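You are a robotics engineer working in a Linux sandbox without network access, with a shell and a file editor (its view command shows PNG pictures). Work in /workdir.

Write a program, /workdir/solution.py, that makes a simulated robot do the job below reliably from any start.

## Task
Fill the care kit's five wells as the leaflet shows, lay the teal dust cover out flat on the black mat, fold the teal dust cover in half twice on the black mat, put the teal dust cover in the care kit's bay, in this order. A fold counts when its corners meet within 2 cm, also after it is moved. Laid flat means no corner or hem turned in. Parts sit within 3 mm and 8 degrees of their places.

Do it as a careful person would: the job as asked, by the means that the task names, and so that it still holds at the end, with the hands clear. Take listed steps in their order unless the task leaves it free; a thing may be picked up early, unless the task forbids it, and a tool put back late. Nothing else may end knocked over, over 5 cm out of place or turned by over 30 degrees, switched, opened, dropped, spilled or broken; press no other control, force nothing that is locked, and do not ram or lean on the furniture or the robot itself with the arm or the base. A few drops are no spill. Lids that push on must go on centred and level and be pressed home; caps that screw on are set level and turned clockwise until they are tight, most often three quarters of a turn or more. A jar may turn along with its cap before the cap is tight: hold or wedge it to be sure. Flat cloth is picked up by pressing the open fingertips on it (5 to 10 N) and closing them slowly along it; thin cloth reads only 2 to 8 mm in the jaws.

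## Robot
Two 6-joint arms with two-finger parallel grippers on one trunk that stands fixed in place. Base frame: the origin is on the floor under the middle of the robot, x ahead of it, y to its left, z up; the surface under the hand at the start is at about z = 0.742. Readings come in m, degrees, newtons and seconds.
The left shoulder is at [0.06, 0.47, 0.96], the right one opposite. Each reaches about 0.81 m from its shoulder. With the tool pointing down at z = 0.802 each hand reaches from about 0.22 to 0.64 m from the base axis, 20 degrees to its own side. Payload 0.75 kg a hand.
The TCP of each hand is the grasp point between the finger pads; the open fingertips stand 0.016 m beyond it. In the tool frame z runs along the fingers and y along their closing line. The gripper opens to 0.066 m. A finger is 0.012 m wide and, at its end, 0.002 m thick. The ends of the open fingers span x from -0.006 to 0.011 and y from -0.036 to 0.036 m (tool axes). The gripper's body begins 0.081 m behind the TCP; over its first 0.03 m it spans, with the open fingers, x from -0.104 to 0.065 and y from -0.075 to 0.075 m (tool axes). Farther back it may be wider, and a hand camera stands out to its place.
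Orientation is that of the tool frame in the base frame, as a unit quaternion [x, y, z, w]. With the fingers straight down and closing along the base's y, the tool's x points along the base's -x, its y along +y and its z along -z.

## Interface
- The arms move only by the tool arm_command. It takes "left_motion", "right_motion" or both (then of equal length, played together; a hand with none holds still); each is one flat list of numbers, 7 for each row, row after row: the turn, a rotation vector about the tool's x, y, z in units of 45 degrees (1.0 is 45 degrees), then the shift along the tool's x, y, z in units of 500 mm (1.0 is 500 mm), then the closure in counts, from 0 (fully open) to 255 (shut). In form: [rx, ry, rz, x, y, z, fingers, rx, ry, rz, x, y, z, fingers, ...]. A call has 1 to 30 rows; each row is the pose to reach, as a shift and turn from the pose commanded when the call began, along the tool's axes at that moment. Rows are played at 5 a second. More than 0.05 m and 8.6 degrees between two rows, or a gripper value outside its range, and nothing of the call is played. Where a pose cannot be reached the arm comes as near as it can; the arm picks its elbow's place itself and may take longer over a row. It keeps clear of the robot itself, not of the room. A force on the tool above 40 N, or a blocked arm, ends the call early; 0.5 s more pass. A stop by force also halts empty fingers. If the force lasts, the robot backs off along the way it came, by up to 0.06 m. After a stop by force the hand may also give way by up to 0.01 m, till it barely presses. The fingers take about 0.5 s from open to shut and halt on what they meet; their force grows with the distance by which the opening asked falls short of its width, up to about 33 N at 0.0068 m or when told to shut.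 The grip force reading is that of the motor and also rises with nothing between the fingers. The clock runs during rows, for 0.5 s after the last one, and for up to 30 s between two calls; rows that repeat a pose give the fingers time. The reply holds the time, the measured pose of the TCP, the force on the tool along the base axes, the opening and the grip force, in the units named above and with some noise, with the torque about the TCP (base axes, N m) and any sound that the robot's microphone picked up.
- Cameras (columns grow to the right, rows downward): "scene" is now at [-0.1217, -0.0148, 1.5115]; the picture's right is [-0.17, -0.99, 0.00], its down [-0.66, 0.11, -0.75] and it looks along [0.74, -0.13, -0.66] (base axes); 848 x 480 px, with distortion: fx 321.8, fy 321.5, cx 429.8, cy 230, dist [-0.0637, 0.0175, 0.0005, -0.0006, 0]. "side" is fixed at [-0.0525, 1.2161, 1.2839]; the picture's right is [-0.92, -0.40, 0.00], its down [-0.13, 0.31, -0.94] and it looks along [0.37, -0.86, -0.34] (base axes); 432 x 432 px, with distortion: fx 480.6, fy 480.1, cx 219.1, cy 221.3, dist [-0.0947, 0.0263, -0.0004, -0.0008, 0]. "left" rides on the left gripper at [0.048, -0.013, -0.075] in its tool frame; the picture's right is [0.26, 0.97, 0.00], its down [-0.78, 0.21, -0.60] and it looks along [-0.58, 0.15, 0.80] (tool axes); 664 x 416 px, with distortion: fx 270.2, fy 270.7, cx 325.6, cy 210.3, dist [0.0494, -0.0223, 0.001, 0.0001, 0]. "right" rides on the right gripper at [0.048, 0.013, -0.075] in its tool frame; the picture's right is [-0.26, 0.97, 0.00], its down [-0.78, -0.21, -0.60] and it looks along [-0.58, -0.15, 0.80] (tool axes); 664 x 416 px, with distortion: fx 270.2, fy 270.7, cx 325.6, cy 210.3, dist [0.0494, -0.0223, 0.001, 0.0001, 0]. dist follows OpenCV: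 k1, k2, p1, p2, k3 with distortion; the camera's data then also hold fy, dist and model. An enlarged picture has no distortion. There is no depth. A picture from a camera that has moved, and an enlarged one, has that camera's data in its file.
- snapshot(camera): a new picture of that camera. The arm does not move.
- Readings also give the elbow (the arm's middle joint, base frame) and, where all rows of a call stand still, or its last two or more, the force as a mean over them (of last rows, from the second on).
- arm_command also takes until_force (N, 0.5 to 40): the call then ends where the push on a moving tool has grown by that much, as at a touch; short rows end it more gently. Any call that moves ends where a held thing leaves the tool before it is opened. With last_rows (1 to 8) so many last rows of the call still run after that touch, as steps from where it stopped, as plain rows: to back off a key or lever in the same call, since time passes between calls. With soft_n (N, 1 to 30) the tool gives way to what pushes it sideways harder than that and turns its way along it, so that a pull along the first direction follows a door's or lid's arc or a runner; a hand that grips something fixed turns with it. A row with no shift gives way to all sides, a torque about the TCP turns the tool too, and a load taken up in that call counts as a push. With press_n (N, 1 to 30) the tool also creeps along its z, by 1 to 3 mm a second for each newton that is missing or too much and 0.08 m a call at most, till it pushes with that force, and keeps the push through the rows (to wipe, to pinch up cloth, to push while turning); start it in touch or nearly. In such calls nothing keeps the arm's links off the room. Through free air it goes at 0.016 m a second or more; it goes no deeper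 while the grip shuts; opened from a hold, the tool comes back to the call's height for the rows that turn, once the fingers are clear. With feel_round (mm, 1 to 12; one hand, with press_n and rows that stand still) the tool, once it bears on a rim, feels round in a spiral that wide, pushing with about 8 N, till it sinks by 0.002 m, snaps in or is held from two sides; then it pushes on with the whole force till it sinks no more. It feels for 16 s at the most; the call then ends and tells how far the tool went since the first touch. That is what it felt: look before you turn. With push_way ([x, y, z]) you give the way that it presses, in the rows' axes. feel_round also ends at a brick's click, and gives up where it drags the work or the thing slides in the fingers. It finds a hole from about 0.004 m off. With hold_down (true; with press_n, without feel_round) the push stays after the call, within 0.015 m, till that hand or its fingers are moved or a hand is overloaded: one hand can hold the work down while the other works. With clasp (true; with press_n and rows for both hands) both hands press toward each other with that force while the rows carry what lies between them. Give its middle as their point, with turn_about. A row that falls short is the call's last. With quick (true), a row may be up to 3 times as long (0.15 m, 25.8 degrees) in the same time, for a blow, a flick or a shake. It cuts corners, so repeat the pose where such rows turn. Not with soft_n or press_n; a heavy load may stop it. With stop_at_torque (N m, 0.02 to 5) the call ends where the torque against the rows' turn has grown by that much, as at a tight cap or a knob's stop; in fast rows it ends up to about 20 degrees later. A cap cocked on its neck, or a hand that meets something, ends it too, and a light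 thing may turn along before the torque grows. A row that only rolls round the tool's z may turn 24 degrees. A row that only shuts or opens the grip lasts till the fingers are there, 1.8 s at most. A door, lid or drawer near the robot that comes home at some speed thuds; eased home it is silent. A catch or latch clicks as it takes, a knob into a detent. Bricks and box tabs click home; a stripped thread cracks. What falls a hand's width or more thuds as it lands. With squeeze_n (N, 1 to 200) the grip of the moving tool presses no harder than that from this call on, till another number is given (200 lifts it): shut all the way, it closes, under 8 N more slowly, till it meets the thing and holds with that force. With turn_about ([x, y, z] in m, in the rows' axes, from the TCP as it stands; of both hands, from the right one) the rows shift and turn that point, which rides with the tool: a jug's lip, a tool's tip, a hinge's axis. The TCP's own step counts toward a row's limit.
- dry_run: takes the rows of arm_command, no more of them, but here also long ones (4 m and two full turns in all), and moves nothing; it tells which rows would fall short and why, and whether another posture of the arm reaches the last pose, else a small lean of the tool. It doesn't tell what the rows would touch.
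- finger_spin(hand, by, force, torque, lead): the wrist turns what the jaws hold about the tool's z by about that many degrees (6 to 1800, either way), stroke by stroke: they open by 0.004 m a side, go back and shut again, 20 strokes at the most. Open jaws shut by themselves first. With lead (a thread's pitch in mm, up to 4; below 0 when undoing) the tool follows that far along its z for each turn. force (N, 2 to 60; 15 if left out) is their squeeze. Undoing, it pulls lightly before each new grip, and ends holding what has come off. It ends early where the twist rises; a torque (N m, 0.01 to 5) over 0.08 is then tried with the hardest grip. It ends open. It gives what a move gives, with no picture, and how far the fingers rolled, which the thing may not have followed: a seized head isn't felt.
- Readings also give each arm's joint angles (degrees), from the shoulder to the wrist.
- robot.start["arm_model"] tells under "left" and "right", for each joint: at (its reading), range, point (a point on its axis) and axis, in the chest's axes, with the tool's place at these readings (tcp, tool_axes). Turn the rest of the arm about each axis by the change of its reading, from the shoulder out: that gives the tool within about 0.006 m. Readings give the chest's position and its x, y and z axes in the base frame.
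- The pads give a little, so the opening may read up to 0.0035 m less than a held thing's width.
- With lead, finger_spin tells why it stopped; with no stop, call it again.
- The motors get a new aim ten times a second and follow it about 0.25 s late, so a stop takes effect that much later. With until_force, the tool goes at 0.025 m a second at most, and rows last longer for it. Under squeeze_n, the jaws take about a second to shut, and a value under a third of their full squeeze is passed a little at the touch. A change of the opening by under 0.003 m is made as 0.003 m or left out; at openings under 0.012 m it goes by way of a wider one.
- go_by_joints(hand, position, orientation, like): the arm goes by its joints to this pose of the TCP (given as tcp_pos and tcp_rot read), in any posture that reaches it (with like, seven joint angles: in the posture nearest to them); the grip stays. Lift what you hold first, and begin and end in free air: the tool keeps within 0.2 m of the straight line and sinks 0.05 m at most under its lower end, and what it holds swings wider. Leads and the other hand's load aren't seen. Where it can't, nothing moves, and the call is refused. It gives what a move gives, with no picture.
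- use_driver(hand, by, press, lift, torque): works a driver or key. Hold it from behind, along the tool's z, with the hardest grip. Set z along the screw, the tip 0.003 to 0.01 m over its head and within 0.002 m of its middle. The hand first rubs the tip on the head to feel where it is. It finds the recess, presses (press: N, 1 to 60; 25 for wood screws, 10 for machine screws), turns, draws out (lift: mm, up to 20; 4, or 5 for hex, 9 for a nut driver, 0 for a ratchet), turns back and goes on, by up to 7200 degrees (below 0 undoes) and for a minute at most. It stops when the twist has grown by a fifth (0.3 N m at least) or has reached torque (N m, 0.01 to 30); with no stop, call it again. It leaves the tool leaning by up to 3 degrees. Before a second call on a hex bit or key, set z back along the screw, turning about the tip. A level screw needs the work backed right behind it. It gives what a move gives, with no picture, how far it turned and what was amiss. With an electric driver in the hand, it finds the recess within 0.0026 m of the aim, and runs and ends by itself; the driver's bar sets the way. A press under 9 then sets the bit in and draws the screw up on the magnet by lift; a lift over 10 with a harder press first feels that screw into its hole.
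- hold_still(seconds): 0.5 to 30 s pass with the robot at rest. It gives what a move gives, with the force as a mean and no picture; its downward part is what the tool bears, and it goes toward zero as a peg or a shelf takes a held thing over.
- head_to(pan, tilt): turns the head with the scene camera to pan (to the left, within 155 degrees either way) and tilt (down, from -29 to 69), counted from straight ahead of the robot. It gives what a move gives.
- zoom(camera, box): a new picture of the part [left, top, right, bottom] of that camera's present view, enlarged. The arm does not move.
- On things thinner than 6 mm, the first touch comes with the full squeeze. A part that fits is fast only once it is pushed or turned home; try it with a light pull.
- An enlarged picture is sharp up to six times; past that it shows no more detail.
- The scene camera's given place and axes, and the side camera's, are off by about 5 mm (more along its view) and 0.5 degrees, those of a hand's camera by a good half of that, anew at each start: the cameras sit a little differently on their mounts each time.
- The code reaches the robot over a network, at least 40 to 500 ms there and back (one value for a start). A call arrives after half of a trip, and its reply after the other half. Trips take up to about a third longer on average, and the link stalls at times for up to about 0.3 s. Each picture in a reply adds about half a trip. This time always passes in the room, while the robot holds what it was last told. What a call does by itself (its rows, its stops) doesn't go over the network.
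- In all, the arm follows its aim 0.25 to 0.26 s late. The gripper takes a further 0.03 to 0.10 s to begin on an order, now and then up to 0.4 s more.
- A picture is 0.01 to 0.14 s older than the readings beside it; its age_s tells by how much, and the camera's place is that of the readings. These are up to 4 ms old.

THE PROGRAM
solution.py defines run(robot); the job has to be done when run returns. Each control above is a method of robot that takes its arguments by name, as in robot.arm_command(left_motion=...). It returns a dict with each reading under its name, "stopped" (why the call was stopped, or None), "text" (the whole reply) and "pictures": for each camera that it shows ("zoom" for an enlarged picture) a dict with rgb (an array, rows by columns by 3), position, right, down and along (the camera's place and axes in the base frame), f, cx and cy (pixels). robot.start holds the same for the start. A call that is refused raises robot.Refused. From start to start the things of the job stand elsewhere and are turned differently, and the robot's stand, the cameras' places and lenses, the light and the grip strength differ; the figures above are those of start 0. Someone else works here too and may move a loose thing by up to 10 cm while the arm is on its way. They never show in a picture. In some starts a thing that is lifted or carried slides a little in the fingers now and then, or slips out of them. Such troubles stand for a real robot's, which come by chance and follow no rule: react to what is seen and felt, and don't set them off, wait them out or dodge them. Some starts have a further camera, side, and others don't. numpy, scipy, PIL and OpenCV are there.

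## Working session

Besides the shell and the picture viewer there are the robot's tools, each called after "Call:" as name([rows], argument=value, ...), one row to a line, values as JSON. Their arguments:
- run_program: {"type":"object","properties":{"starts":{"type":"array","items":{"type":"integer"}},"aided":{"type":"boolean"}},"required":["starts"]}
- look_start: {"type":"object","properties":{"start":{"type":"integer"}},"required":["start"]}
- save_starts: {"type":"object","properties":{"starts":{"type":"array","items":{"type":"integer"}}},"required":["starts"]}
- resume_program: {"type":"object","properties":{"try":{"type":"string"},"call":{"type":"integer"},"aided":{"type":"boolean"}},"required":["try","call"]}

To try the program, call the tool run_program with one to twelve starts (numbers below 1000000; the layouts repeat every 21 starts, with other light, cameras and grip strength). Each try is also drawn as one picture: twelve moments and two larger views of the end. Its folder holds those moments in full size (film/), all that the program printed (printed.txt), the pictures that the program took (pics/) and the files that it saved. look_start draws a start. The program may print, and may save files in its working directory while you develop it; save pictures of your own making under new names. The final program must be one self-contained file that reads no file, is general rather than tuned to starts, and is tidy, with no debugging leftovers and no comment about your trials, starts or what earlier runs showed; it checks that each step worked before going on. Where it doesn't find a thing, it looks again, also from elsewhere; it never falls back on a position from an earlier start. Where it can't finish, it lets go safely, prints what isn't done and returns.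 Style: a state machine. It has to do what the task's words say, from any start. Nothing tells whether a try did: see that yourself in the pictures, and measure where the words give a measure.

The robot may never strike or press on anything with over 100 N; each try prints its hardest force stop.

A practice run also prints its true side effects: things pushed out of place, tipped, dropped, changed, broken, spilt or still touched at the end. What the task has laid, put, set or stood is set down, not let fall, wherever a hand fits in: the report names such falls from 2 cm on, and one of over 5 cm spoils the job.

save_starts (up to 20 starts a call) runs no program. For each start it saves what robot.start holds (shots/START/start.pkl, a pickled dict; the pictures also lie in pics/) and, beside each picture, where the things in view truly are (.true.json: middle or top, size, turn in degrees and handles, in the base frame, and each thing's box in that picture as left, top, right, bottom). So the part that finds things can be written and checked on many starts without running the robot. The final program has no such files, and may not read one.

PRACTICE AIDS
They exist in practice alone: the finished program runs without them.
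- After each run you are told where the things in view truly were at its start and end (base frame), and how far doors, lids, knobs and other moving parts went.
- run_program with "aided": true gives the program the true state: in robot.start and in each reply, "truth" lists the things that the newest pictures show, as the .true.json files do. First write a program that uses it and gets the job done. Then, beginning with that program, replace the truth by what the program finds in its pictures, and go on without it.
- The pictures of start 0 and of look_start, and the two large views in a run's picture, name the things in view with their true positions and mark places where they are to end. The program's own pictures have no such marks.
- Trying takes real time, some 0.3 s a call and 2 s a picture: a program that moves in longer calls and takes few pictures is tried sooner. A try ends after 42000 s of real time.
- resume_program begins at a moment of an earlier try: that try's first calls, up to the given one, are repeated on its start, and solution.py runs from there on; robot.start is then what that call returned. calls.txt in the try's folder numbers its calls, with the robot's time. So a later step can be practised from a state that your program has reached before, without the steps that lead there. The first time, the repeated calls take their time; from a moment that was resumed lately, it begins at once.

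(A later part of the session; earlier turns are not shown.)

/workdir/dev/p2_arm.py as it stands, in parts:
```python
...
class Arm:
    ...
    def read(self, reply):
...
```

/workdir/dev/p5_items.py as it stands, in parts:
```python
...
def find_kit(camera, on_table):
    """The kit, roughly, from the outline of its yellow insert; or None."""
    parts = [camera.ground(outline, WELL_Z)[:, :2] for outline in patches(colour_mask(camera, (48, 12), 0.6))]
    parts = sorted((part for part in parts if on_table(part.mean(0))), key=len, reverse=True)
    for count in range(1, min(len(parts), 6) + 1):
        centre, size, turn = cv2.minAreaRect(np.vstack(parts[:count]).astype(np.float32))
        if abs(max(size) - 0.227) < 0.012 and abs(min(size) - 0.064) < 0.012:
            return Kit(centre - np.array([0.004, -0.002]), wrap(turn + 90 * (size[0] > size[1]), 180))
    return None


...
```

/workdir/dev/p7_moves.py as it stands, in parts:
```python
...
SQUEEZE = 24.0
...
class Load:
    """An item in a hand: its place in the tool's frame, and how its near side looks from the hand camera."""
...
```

```bash
cd /workdir/dev; python3 - <<'E'
s=open('p5_items.py').read()
s=s.replace("for count in range(1, min(len(parts), 6) + 1):","for count in range(min(len(parts), 9), 0, -1):")
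open('p5_items.py','w').write(s)
E
cat exp9.py; ls ../runs | tr '\n' ' '; grep -hE "SEE|opened|BAY" ../runs/016_start3/out.txt ../runs/019_start3/out.txt | cut -c1-210
```

```text
def first(g): return next(iter(g),None)
def shot(job,tag,pts): keep(job,job.rig.enlarge(np.array(pts)),tag); print(tag,corners_txt(job.rig.robot))
def pair_of(rig,options):
    options={n:list(o) for n,o in options.items()}
    for a,b in sorted(itertools.product(options['left'],options['right']),key=lambda p:p[0].cost+p[1].cost):
        if between_hands(a.pose(),b.pose(),a.opening)>.02: return dict(left=a,right=b)
def edge_of(cloth,point,out):
    st=np.arange(-.05,.05,.0005); return point+out*st[cloth.inside(point+st[:,None]*out)>0].max()
def held_path(rig,plans,steps,spread=0.0):
    # steps: (middle xy, rise, turn)
    mid=np.mean([p.pose(0,0)[0]+p.pose(0,0)[1]@TIP for p in plans.values()],0)
    paths={}
    for n,p in plans.items():
        pos,axes=p.pose(0,0); off=pos+axes@TIP-mid; off[:2]+=unit(off[:2])*spread/2
        paths[n]=[leaned(rig[n],at(xy,mid[2]+rise)+rot(UP*math.radians(t))@off,rot(UP*math.radians(t))@axes,.585) for xy,rise,t in steps]
    return paths
def moved(plan,finger,turn,base):
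    p=copy.copy(plan); p.azimuth+=turn; p.base=base; p.point=finger-p.still*way(p.azimuth+90)*p.opening/2; return p
def finger_of(p): return p.point+p.still*way(p.azimuth+90)*p.opening/2
def unpinch(rig,plans,rise,sweep=0):
    P={n:[leaned(rig[n],p.pose(rise+.003*s,.066*s)[0]+p.pose(0,.066*s)[1]@TIP,p.pose(0,.066*s)[1],.587) for s in (.25,.5,.75,1)] for n,p in plans.items()}
    rig.move(P,speed=.018,opening=.066); hook('open',rig,plans)
    if sweep:
        rig.move({n:[(P[n][-1][0]+at(-p.still*way(p.azimuth+90)*d,z),P[n][-1][1]) for d,z in ((.002,.002),(.055,.002))] for n,p in plans.items()},speed=.04)
    rig.move({n:[leaned(rig[n],rig[n].tip+.06*UP,rig[n].pose[1],.587)] for n in plans},speed=.08)
def crease1(job):
    rig=job.rig; cloth=job.see_cloth('flat'); nl,fl,fr,nr=cloth.corners(); box=cloth.box(); c=job.mat.centre
    across=unit(box[1]-box[0]); along=unit(box[0]-box[3]); opts={}
    for name,near,far in (('left',nl,fl),('right',nr,fr)):
        out=SIDE[name]*along; edge=edge_of(cloth,(near+far)/2-.005*across,out)
        opts[name]=pinch_options(rig[name],edge-out*.014,heading(across),.06,(1,1),0,job.blocks)
    plans=pair_of(rig,opts)
    held=pinch(rig,plans,job.blocks); print('held',held)
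    if len(held)<2: return False
    s=-np.sign(c[1]); phi=s*24; n=way(phi); turn=phi-heading(across)
    end=c+[-.028,np.clip(-.14*s-c[1],-.01,.01)]+.072*n; mid=(plans['left'].point+plans['right'].point)/2; top=.128
    carry(rig,held_path(rig,plans,[(mid,.1,0),(end-n*(top+.012),top+.045,turn)],.003),.1)
    rig.wait(.7); shot(job,'hung',[[.3,c[1]-.26,.95],[.5,c[1]+.26,.95],[.5,c[1]-.26,.95],[.3,c[1],.74]])
    carry(rig,held_path(rig,plans,[(end-n*b,z,turn) for b,z in ((top+.007,top+.01),(.026,.035),(.007,.013),(0,.007))],.003),.08)
    print('laid',corners_txt(rig.robot))
    let_go(rig,{h:n for h in HANDS},.05)
    job.park(); job.see_cloth('fold1'); return True
def strip_axes(cloth):
    (cx,cy),(w,h),a=cv2.minAreaRect(cloth.points.astype(np.float32)); u=way(a if w>h else a+90)
    return np.array([cx,cy]),u,max(w,h),min(w,h)
def press_corner(job,name,corner,inward):
    rig=job.rig; az=rig[name].bearing(corner)
    P=lambda d,z:leaned(rig[name],at(corner+inward*d,MAT_Z+z),attitude(az))
    travel(rig,{name:P(.012,.04)},job.blocks,0.008)
    print('before',corners_txt(rig.robot))
    touch_down(rig,{name:P(.008,.003)},4.0); rig.wait(1.0); print('pressed',corners_txt(rig.robot)); keep(job,rig.look(name),'pressed')
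    rig.move({name:[P(.008,.04)]},speed=.06); rig.wait(.5); print('after',corners_txt(rig.robot)); keep(job,rig.look(name),'unpressed')
    job.park()
def plait(job,W=.052):
    rig=job.rig; cloth=job.see_cloth('strip'); c=job.mat.centre; s=-np.sign(c[1])
    mid,u,L,B=strip_axes(cloth); u=u*np.sign(u[1]*-s); n=normal_of(u)*s  # u: from the held end into the strip, n: toward the crease
    near,far=('right','left') if s>0 else ('left','right'); opts={}; print('strip',mid,u,L,B)
    for name,sg,inset in ((near,-1,.024),(far,1,.022)):
        side=edge_of(cloth,mid-u*(L/2-.06)+sg*n*B/2,sg*n); end=edge_of(cloth,side-sg*n*inset-u*.06,-u)
        opts[name]=[p for p in pinch_options(rig[name],end+u*(W/2-.007),heading(u),W,(0,2),1,job.blocks) if SIDE[name]*wrap(p.azimuth-heading(u))<0]
    plans=pair_of(rig,opts)
    held=pinch(rig,plans,job.blocks); print('held',held,corners_txt(rig.robot))
    if len(held)<2: return False
    F=np.mean([finger_of(p) for p in plans.values()],0); turn=-heading(u); y=np.clip(-.03,c[1]-.15,c[1]+.15); x=c[0]-.275
    carry(rig,held_path(rig,plans,[(F+.06*u,.14,0),((F+.12*u+[x+.1,y])/2,.3,turn/2),([x+.1,y],.42,turn),([x,y],.42,turn)]),.14)
    rig.wait(.6)
    carry(rig,held_path(rig,plans,[([x+a,y],z,turn) for a,z in ((0,.31),(.06,.26),(.2,.24))]),.12)
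    shot(job,'hung2',[[.2,-.2,1.05],[.2,.2,1.05],[.2,0,.68],[.5,0,1.05]])
    carry(rig,held_path(rig,plans,[([x+a,y],z,turn) for a,z in ((.325,.235),(.35,.19),(.355,.15))]),.1)
    job.plans,job.u,job.near,job.far,job.s,job.W=plans,u,near,far,s,W
    return True
def unpinch2(rig,plans,rise,sweep,lift=.014):
    def pose(p,s,ahead=0,up=0):
        out=-p.still*way(p.azimuth+90); pos,axes=p.pose(rise,0); inner=pos+axes@TIP
        axes=attitude(p.azimuth,p.tilt,-p.still*math.degrees(lift/.066)*s+p.still*6.8*(1-s))
        return tip_pose(inner-p.still*axes[:,1]*.033*s+at(out*ahead,up),axes)
    rig.move({n:[pose(p,s) for s in (.25,.5,.75,1)] for n,p in plans.items()},speed=.02,opening=.066); hook('open',rig,plans)
    if sweep:
        rig.move({n:[pose(p,1,a,z) for a,z in ((.002,.003),(.05,.003))] for n,p in plans.items()},speed=.04); print('swept',corners_txt(rig.robot))
    rig.move({n:[leaned(rig[n],rig[n].tip+.06*UP,rig[n].pose[1],.587)] for n in plans},speed=.08)
def fold_back(job,rise,sweep):
    rig=job.rig; plans,u,near,far,s,W=job.plans,job.u,job.near,job.far,job.s,job.W
    cloth=job.see_cloth('half')
    P=cloth.points; sg=-s  # side of the hems
    tipH=P[np.argmax(P@unit([-1,sg]))]; tipC=P[np.argmax(P@unit([-1,-sg]))]; print('free end',tipH,tipC)
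    d=unit((rig['left'].tip+rig['right'].tip)[:2]/2-(tipH+tipC)/2); e=normal_of(d)*s; turn=heading(d)-heading(u)
    apart=length(finger_of(plans[near])-finger_of(plans[far]))
    goal={near:tipH+e*.024+d*(W-.007),far:tipH+e*(.024+apart)+d*(W-.007)}; G=(goal[near]+goal[far])/2
    carry(rig,held_path(rig,plans,[(G+d*a,z,turn) for a,z in ((.115,.135),(.045,.065),(.014,.03),(.003,.016+rise))]),.08)
    ends={h:moved(plans[h],goal[h],turn,MAT_Z+.004) for h in HANDS}
    rig.move({h:[p.pose(rise,0)] for h,p in ends.items()},speed=.03)
    for h in HANDS: status(rig,h,ends[h].pose(rise,0),'  placed')
    print('placed',corners_txt(rig.robot))
    for h in HANDS: keep(job,rig.look(h),'placed'+h[0])
    unpinch2(rig,ends,rise,sweep)
    job.park(); job.see_cloth('fold2'); return True
def spread_out(rig,plans,force):
    # the pinch played backward
    postures={n:[q] for n,q in touch_down(rig,{n:p.pose(0,0) for n,p in plans.items()},force).items()}
    print('  down',corners_txt(rig.robot))
    for n,p in plans.items(): status(rig,n,p.pose(0,0),'  pressed'); keep(JOB,rig.look(n),'placed'+n[0])
    for share in np.linspace(0,1,13)[1:]:
        for n,p in plans.items():
            q=rig[n].solve(*p.pose(0,share*p.opening),postures[n][-1]); postures[n].append(postures[n][-1] if q is None else q)
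    rig.send(pressed(rig,postures,{n:p.opening for n,p in plans.items()},(force,force)))
    for n,p in plans.items(): status(rig,n,p.pose(),'  opened')
    hook('open',rig,plans)
    rig.move({n:[leaned(rig[n],rig[n].tip+.06*UP,rig[n].pose[1],.587)] for n in plans},speed=.08)
def stow(job,W=.06):
    rig=job.rig; cloth=job.see_cloth('packet'); mid,u,L,B=strip_axes(cloth); u=u*np.sign(u[0]); print('packet',mid,u,L,B); n=normal_of(u)
    p=mid+u*(L/2-.04); p=(edge_of(cloth,p+n*B/2,n)+edge_of(cloth,p-n*B/2,-n))/2; end=edge_of(cloth,p+u*.03,u)
    plan=first(pinch_options(rig['right'],end-u*(W/2-.008),heading(u),W,(4,0),-1,job.blocks)); plans={'right':plan}
    if not pinch(rig,plans,job.blocks): return False
    print('lifted',corners_txt(rig.robot))
    F=finger_of(plan); turn=-heading(u); x,y=job.bay; hang=.22-W+.008
    carry(rig,held_path(rig,plans,[(F-u*.04,.09,0),(F-u*.08,hang+.05,0),(F-u*.05,hang+.1,0),([x-.08,y+.12],hang+.1,turn),([x-.11,y],hang+.08,turn),([x-.125,y],hang+.03,turn)]),.12)
    rig.wait(1.0); shot(job,'hung3',[[.3,y-.2,1.0],[.3,y+.2,1.0],[.3,y,.72],[.66,y,.8]])
    carry(rig,held_path(rig,plans,[([x+a,y],z,turn) for a,z in ((-.125,hang+.012),(-.095,hang-.012),(-.025,hang-.05),(.04,.07),(.07,.03),(.073,.008))]),.07)
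    ends={'right':moved(plan,np.array([x+.073,y]),turn,MAT_Z+.002)}; print('placed',corners_txt(rig.robot))
    spread_out(rig,ends,3.0)
    job.park(); hook('bay',job); return True
003_start0 004_start0 004_start3 005_start0 005_start1 005_start2 005_start5 006_start0 006_start1 006_start12 006_start2 006_start3 006_start5 006_start6 006_start9 007_start6 008_start6 009_start6 010_start6 011_start6 012_start0 012_start1 012_start12 012_start2 012_start3 012_start5 012_start6 012_start9 013_start3 014_start3 015_start3 016_start3 017_start3 018_start3 019_start3 020_start3 021_start3 022_start3 023_start3 024_start3 025_start0 025_start1 025_start12 025_start2 025_start3 025_start5 025_start6 025_start9 026_start0 026_start2 026_start5 027_start0 027_start2 027_start5 028_start10 028_start11 028_start13 028_start14 028_start15 028_start16 028_start17 028_start18 028_start2 028_start4 028_start7 028_start8 SEE strip0 102 open 0.48 top 0.760 [[0.309, 0.09, 0.743], [0.317, 0.089, 0.76], [0.497, -0.308, 0.755], [0.496, -0.3, 0.743]] sides [0.019 0.436 0.014 0.433] diag [0.44  0.429] area 0.0667
SEE strip 111 open 0.48 top 0.760 [[0.309, 0.09, 0.743], [0.317, 0.089, 0.76], [0.496, -0.309, 0.752], [0.495, -0.301, 0.743]] sides [0.019 0.436 0.012 0.433] diag [0.441 0.429] area 0.067
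SEE half 125 open 0.34 top 0.921 [[0.56, -0.094, 0.895], [0.542, -0.079, 0.921], [0.286, -0.134, 0.743], [0.274, -0.104, 0.763]] sides [0.035 0.317 0.038 0.315] diag [0.316 0.312] area 0.0724
  opened open 0.26 top 0.765 [[0.299, -0.123, 0.746], [0.28, -0.119, 0.759], [0.286, -0.134, 0.743], [0.272, -0.125, 0.753]] sides [0.023 0.023 0.019 0.028] diag [0.017 0.012]
SEE fold2 136 open 0.26 top 0.768 [[0.299, -0.123, 0.748], [0.274, -0.124, 0.754], [0.286, -0.134, 0.743], [0.272, -0.125, 0.752]] sides [0.026 0.019 0.019 0.027] diag [0.018 0.003] area 0.0356
SEE packet 138 open 0.26 top 0.768 [[0.299, -0.123, 0.748], [0.274, -0.124, 0.754], [0.286, -0.134, 0.743], [0.272, -0.125, 0.752]] sides [0.026 0.019 0.019 0.027] diag [0.018 0.003] area 0.0356
  opened n152 t319.1 r tip [ 0.6176 -0.4758  0.7489] err [ 0.5 -1.  -0.6] [-0.2  0.   0.2] dq [-0.01  0.29 -0.51 -0.25  0.23 -0.02] F [-8.5 -0.4  4.7] w 0.0598 bank 6.12 tilt -19.67
  opened open 0.26 top 0.775 [[0.425, -0.522, 0.745], [0.408, -0.525, 0.761], [0.423, -0.516, 0.745], [0.402, -0.505, 0.753]] sides [0.024 0.024 0.025 0.03 ] diag [0.006 0.022]
BAY open 0.26 top 0.775 [[0.425, -0.522, 0.745], [0.408, -0.525, 0.761], [0.423, -0.516, 0.745], [0.402, -0.505, 0.753]] sides [0.024 0.024 0.025 0.03 ] diag [0.006 0.022]
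```

```bash
cd /workdir; ls; ls runs | tail -30; for d in runs/028_start*; do ls $d/cal_*.pkl 2>/dev/null; done; cp runs/028_start*/cal_*.pkl dev/cache/; ls dev/cache; wc -l dev/p*.py dev/exp*.py dev/devkit.py; cat dev/mk.sh
```

```text
__pycache__
dev
pics
runs
shots
solution.py
start0
tools_dump.py
021_start3
022_start3
023_start3
024_start3
025_start0
025_start1
025_start12
025_start2
025_start3
025_start5
025_start6
025_start9
026_start0
026_start2
026_start5
027_start0
027_start2
027_start5
028_start10
028_start11
028_start13
028_start14
028_start15
028_start16
028_start17
028_start18
028_start2
028_start4
028_start7
028_start8
runs/028_start10/cal_357.9_429.8_230.0.pkl
runs/028_start11/cal_328.3_429.8_230.0.pkl
runs/028_start13/cal_373.6_429.8_230.0.pkl
runs/028_start14/cal_408.5_429.8_230.0.pkl
runs/028_start15/cal_364.5_429.8_230.0.pkl
runs/028_start16/cal_390.8_429.8_230.0.pkl
runs/028_start17/cal_365.0_429.8_230.0.pkl
runs/028_start18/cal_359.0_429.8_230.0.pkl
runs/028_start4/cal_351.4_429.8_230.0.pkl
runs/028_start7/cal_419.1_429.8_230.0.pkl
runs/028_start8/cal_334.3_429.8_230.0.pkl
cal_321.8_429.8_230.0.pkl
cal_328.3_429.8_230.0.pkl
cal_330.3_429.8_230.0.pkl
cal_334.3_429.8_230.0.pkl
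cal_334.7_429.8_230.0.pkl
cal_341.1_429.8_230.0.pkl
cal_351.4_429.8_230.0.pkl
cal_357.9_429.8_230.0.pkl
cal_359.0_429.8_230.0.pkl
cal_364.5_429.8_230.0.pkl
cal_365.0_429.8_230.0.pkl
cal_365.8_429.8_230.0.pkl
cal_373.6_429.8_230.0.pkl
cal_382.4_429.8_230.0.pkl
cal_390.8_429.8_230.0.pkl
cal_396.1_429.8_230.0.pkl
cal_408.5_429.8_230.0.pkl
cal_419.1_429.8_230.0.pkl
cal_440.9_429.8_230.0.pkl
var_e4_0
var_e4_1
var_e6_0
var_e6_1
var_e6_2
var_e6_3
var_e6_4
var_e6_5
var_e6_6
var_e6_7
var_e7_0
var_e7_1
var_e8_0
var_e9_0
   167 dev/p1_base.py
   324 dev/p2_arm.py
   181 dev/p3_survey.py
   138 dev/p4_plan.py
   238 dev/p5_items.py
   135 dev/p6_cloth.py
   119 dev/p7_moves.py
   162 dev/p7_pinch.py
   589 dev/p8_job.py
    29 dev/exp1.py
   117 dev/exp10.py
    41 dev/exp11.py
    54 dev/exp12.py
    85 dev/exp13.py
    16 dev/exp14.py
     4 dev/exp15.py
    34 dev/exp2.py
    41 dev/exp3.py
    50 dev/exp4.py
    43 dev/exp5.py
     7 dev/exp6.py
    44 dev/exp7.py
    85 dev/exp8.py
   121 dev/exp9.py
   144 dev/devkit.py
  2968 total
#!/bin/sh
cd /workdir/dev; cat p[0-8]*.py devkit.py "$@" > ../solution.py; python3 -m py_compile ../solution.py && echo built
```

```bash
cd /workdir; cat dev/devkit.py
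```

```text
# ================= DEV
import pickle, time, os, json, io, glob
np.set_printoptions(precision=4,suppress=True,linewidth=200)
class Spy:
    def __init__(s,robot): s._r=robot; s.start=robot.start; s.Refused=robot.Refused; s.n=0; s.truth=robot.start.get('truth'); s.t=robot.start.get('t',0); s.last=robot.start
    def __getattr__(s,k):
        f=getattr(s._r,k)
        def g(**kw):
            s.n+=1; r=f(**kw)
            if r.get('truth'): s.truth=r['truth']
            if 't' in r: s.t=r['t']; s.last=r
            if r.get('stopped'): print('   [stopped]',s.n,r['stopped'])
            for key in r:
                if 'short' in key or 'sound' in key or 'hear' in key: print('   [reply]',s.n,key,r[key])
            return r
        return g
    def thing(s,n):
        for t in s.truth or []:
            if n in t['name']: return t
LOG=[]
def keep(job,cam,tag,**kw):
    d=dict(cam.__dict__); d.update(tag=tag,n=job.rig.robot.n,truth=job.rig.robot.truth,poses={h:(*job.rig[h].pose,job.rig[h].opening) for h in HANDS},**kw)
    with open('log.pkl','ab') as f: pickle.dump(d,f)
    return cam
def start_key(robot):
    s=robot.start['pictures']['scene']; return '%.1f_%.1f_%.1f'%(s['f'],s['cx'],s['cy'])
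def ckpt(job,**kw):
    rig=job.rig; spy=rig.robot; rig.robot=None; head=rig.head
    if head is not None: rig.head=copy.copy(head); rig.head.rgb=None
    with open('ckpt_%d.pkl'%spy.n,'wb') as f: pickle.dump(dict(key=np.r_[spy.t,spy.last['left_tcp_pos'],spy.last['right_tcp_pos']],n=spy.n,blob=dumps(job),kw=kw),f)
    rig.robot=spy; rig.head=head
class _P(pickle.Pickler):
    def persistent_id(s,o):
        if isinstance(o,type) and globals().get(o.__name__) is o and o.__module__==Job.__module__: return o.__name__
class _U(pickle.Unpickler):
    def persistent_load(s,n): return globals()[n]
def dumps(o):
    b=io.BytesIO(); _P(b,protocol=2).dump(o); return b.getvalue()
def loads(b): return _U(io.BytesIO(b)).load()
def resumed(robot):
    st=robot.start; key=np.r_[st['t'],st['left_tcp_pos'],st['right_tcp_pos']]; best=None
    for fn in glob.glob('/workdir/runs/*/ckpt_*.pkl'):
        d=pickle.load(open(fn,'rb')); e=abs(d['key']-key)@np.r_[.01,np.ones(6)]
        if best is None or e<best[0]: best=e,fn,d
    print('resumed from',best[:2]); job=loads(best[2]['blob']); spy=Spy(robot); spy.n=best[2]['n']; job.rig.robot=spy; job.rig.note(dict(st,stopped=None)); job.kw=best[2]['kw']
    return spy,job,job.rig
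def use_cal(job,fn):
    d=pickle.load(open(fn,'rb')); rig=job.rig
    for h in HANDS: rig[h].fit=d[h]
    job.mat=Mat(*d['mat']); rig.head_turn,rig.head_shift=d['head']; rig.look('scene')
def quick_setup(robot):
    if robot.start['t']>0: return resumed(robot)
    spy=Spy(robot); job=Job(spy); rig=job.rig; fn='/workdir/dev/cache/cal_%s.pkl'%start_key(robot)
    job.survey()
    if os.path.exists(fn): use_cal(job,fn)
    else:
        job.calibrate(); d={h:rig[h].fit for h in HANDS}; d['mat']=(job.mat.centre,job.mat.turn); d['head']=(rig.head_turn,rig.head_shift)
        pickle.dump(d,open('cal_%s.pkl'%start_key(robot),'wb'))
    return spy,job,rig
def dev_blocks(job):
    c=job.mat.centre
    return [Block(c+[0,-.395],.774,half=(.188,.12)),Block(c+[-.148,-.39],.842,.02,half=(0,.07)),Block(c+[.33,0.03],.85,half=(.1,.25)),Block(c+[.37,0.03],1.01,half=(.08,.25))]
def own(spy): return np.array(spy.thing('cover')['own_corners'])
def status(rig,h,goal=None,tag=''):
    a=rig[h]; p,R=a.pose
    print('%s n%d t%.1f %s tip'%(tag,rig.robot.n,rig.robot.t,h[0]),a.tip,'' if goal is None else 'err %s %s dq %s'%(((p-goal[0])*1e3).round(1),np.degrees(rotvec(R@goal[1].T)).round(1),np.degrees(a.q-a.solve(*goal,a.q)).round(2)),'F',a.force,'w',a.opening,lean(rig,h))

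import builtins
def print(*a,**k):
    with open('out.txt','a') as f: builtins.print(*a,**k,file=f)
def cover(spy):
    t=spy.thing('cover')
    return None if t is None else 'open %.2f top %.3f corners %s'%(t['lies_open'],t['top_z'],t['own_corners'])
_send=Rig.send
def _logged_send(self,tracks,**o):
    ok=_send(self,tracks,**o)
    with open('joints.pkl','ab') as f:
        pickle.dump(dict(n=self.robot.n,ok=ok,moved=list(tracks),**{h:(self[h].aim.copy(),self[h].q.copy(),self[h].force,np.array(self.robot.last[h+'_torque']),self[h].adrift,self[h].jacobian(*[self[h].chain(self[h].q)[i] for i in (0,2,3)]),self[h].load(*[self[h].chain(self[h].q)[i] for i in (0,2,3)])) for h in HANDS}),f)
    return ok
Rig.send=_logged_send
def variant(tag):
    for k in range(100):
        try: os.mkdir('/workdir/dev/cache/var_%s_%d'%(tag,k)); return k
        except FileExistsError: pass
def lean(rig,h): R=rig[h].pose[1]; return 'bank %.2f tilt %.2f'%(np.degrees(np.arcsin(R[2,1])),np.degrees(np.arcsin(R[2,0])))
def corners_txt(spy):
    t=spy.thing('cover')
    if t is None: return None
    C=np.array(t['own_corners']); return 'open %.2f top %.3f %s sides %s diag %s'%(t['lies_open'],t['top_z'],C.tolist(),length(C-np.roll(C,-1,0)).round(3),length(C[:2]-C[2:]).round(3))
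PICS={'hover':False,'down':True,'lift':True}
def item_truth(spy,k):
    t=spy.thing(('tub','bottle','tap tube','gun','vial')[k] if k else 'grease tub'); return t and (t['centre'],t['tilt'])
def in_hand(job):
    t=item_truth(job.rig.robot,job.number); l=job.load
    return t and 'true-believed %s tilt %s believed %.1f'%(((np.array(t[0])-middle_of(l.item,l.place))*1e3).round(0),t[1],np.degrees(np.arccos(min(1,l.place.axis[2]))))
def hook(kind,*a):
    if kind=='kit': job,cam,sh=a; keep(job,cam,'kit'); print('  kit',job.kit.centre,round(job.kit.turn,2),sh.round(2),'true bay',(job.rig.robot.thing('bay') or {}).get('top'))
    elif kind=='left': keep(a[0],a[1],'left')
    elif kind=='seated' and (length(a[2])>.004 or a[3]<.38): job,k,d,sh=a; print('  seated?',k,(d*1e3).round(1),round(sh,2),item_truth(job.rig.robot,k))
    elif kind=='found':
        job,k,f=a
        if job.places[k].axis[2]<.99 or max(x[0] for x in f)<1.5: print('  found',k,[round(x[0],2) for x in f],job.places[k],item_truth(job.rig.robot,k))
    elif kind=='plan': v=a[0].move; print('  PLAN',a[0].number,v.name,'packs' if v.packs else v.goal,'lean %.0f az %.0f > %.0f'%(np.degrees(np.arccos(min(1,-v.take[2,2]))),azimuth_of(v.take),azimuth_of(v.put)))
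    elif kind=='grasp': job,cam,p,q,sh=a; keep(job,cam,'grasp%d%s'%(job.number,job.move.name[0])); print('  hover shift',((q.foot-p.foot)*1e3).round(1),'share %.2f'%sh,q.axis,item_truth(job.rig.robot,job.number))
    elif kind=='at': job,pose=a; print('  at err',((job.load.arm.pose[0]-pose[0])*1e3).round(1),'hold',job.load.foot,job.load.axis)
    elif kind=='over': job,cam=a; keep(job,cam,'over%d%s'%(job.number,job.move.name[0]),load=tuple(job.load.place)); print('  over w %.4f'%job.load.arm.opening,in_hand(job))
    elif kind=='review': l,m,f,sw=a; print('  review match %.2f slide %.1f swing %d'%(m,(f-l.foot)@l.axis*1e3,sw))
    elif kind in('held','home'):
        job=a[0]; cam=a[1]; keep(job,cam,'%s%d%s'%(kind,job.number,job.move.name[0]),load=tuple(job.load.place)); print('  ',kind,in_hand(job))
    elif kind=='astray': rig,h,q=a; print('  ASTRAY',h,np.degrees(rig[h].q-q).round(1))
    elif kind=='wells': job,k,sh=a; print('  wells',((k.seat(job.number).foot-job.kit.seat(job.number).foot)*1e3).round(1),round(k.turn-job.kit.turn,2),sh.round(2))
    elif kind=='lowered': job,p=a; l=job.load; print('  lowered %.3f err'%p.foot[2],((l.place.foot-p.foot)*1e3).round(1),'tilt',np.degrees(l.place.axis[:2]).round(1),'F',l.arm.force,'w',l.arm.opening)
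    elif kind=='felt': print('  FELT',in_hand(a[0]))
    elif kind in('hover','down','shut','lift'):
        rig,P=a
        for h,p in P.items():
            if kind=='hover': print('  PINCH',h,'cost %.2f'%p.cost,p.point,'w %.3f az %.0f tilt %.0f'%(p.opening,p.azimuth,p.tilt),p.layers,p.still)
            else: status(rig,h,None,'  '+kind+' off %s'%((rig[h].pose[0]-p.pose(.035*(kind=='lift'),None if kind=='down' else 0)[0])*1e3).round(1))
            if PICS.get(kind): keep(JOB,rig.look(h),kind+h[0])
    elif kind=='open':
        rig,P=a; print('  opened',corners_txt(rig.robot))
        for h in P: keep(JOB,rig.look(h),kind+h[0])
    elif kind=='see':
        job,cam,tag=a; keep(job,cam,tag); print('SEE',tag,job.rig.robot.n,corners_txt(job.rig.robot),'area',job.cloth and round(job.cloth.area,4))
    elif kind=='hung':
        job=a[0]; y=job.mat.centre[1]; keep(job,job.rig.enlarge(np.array([[.27,y-.28,1.09],[.27,y+.28,1.09],[.27,y,.74]])),'hung'); print('HUNG',corners_txt(job.rig.robot),[job.rig[h].opening for h in HANDS])
    elif kind=='folded':
        job,goals=a
        for h in goals: status(job.rig,h,None,'  folded goal %s'%goals[h]); keep(job,job.rig.look(h),'folded'+h[0])
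        print('  ',corners_txt(job.rig.robot))
    elif kind=='bay':
        job=a[0]; x,y=job.bay; keep(job,job.rig.enlarge(at([[x-.25,y-.16],[x-.25,y+.16],[x+.2,y-.16],[x+.2,y+.16]],MAT_Z)),'bay'); print('BAY',corners_txt(job.rig.robot))
ITEM_STATES=('next_item','search','plan_item','grasp','deliver','set_down','insert','recover_item')
def drive(job,state,limit,until=()):
    global JOB; JOB=job; spy=job.rig.robot; import traceback; fails=0
    while state and spy.t<limit and state not in until:
        print('== STATE',state,spy.n,'t %.0f'%spy.t); ckpt(job,state=state)
        try: state=getattr(job,state)()
        except Trouble as e:
            print('SLIP' if isinstance(e,Slip) else 'TROUBLE',e); fails+=1
            state=None if state.startswith('recover') or fails>9 else 'recover_item' if state in ITEM_STATES else 'recover'
        except Exception: print(traceback.format_exc()); break
    print('== END',state,spy.n,spy.t); ckpt(job,state=state)
```

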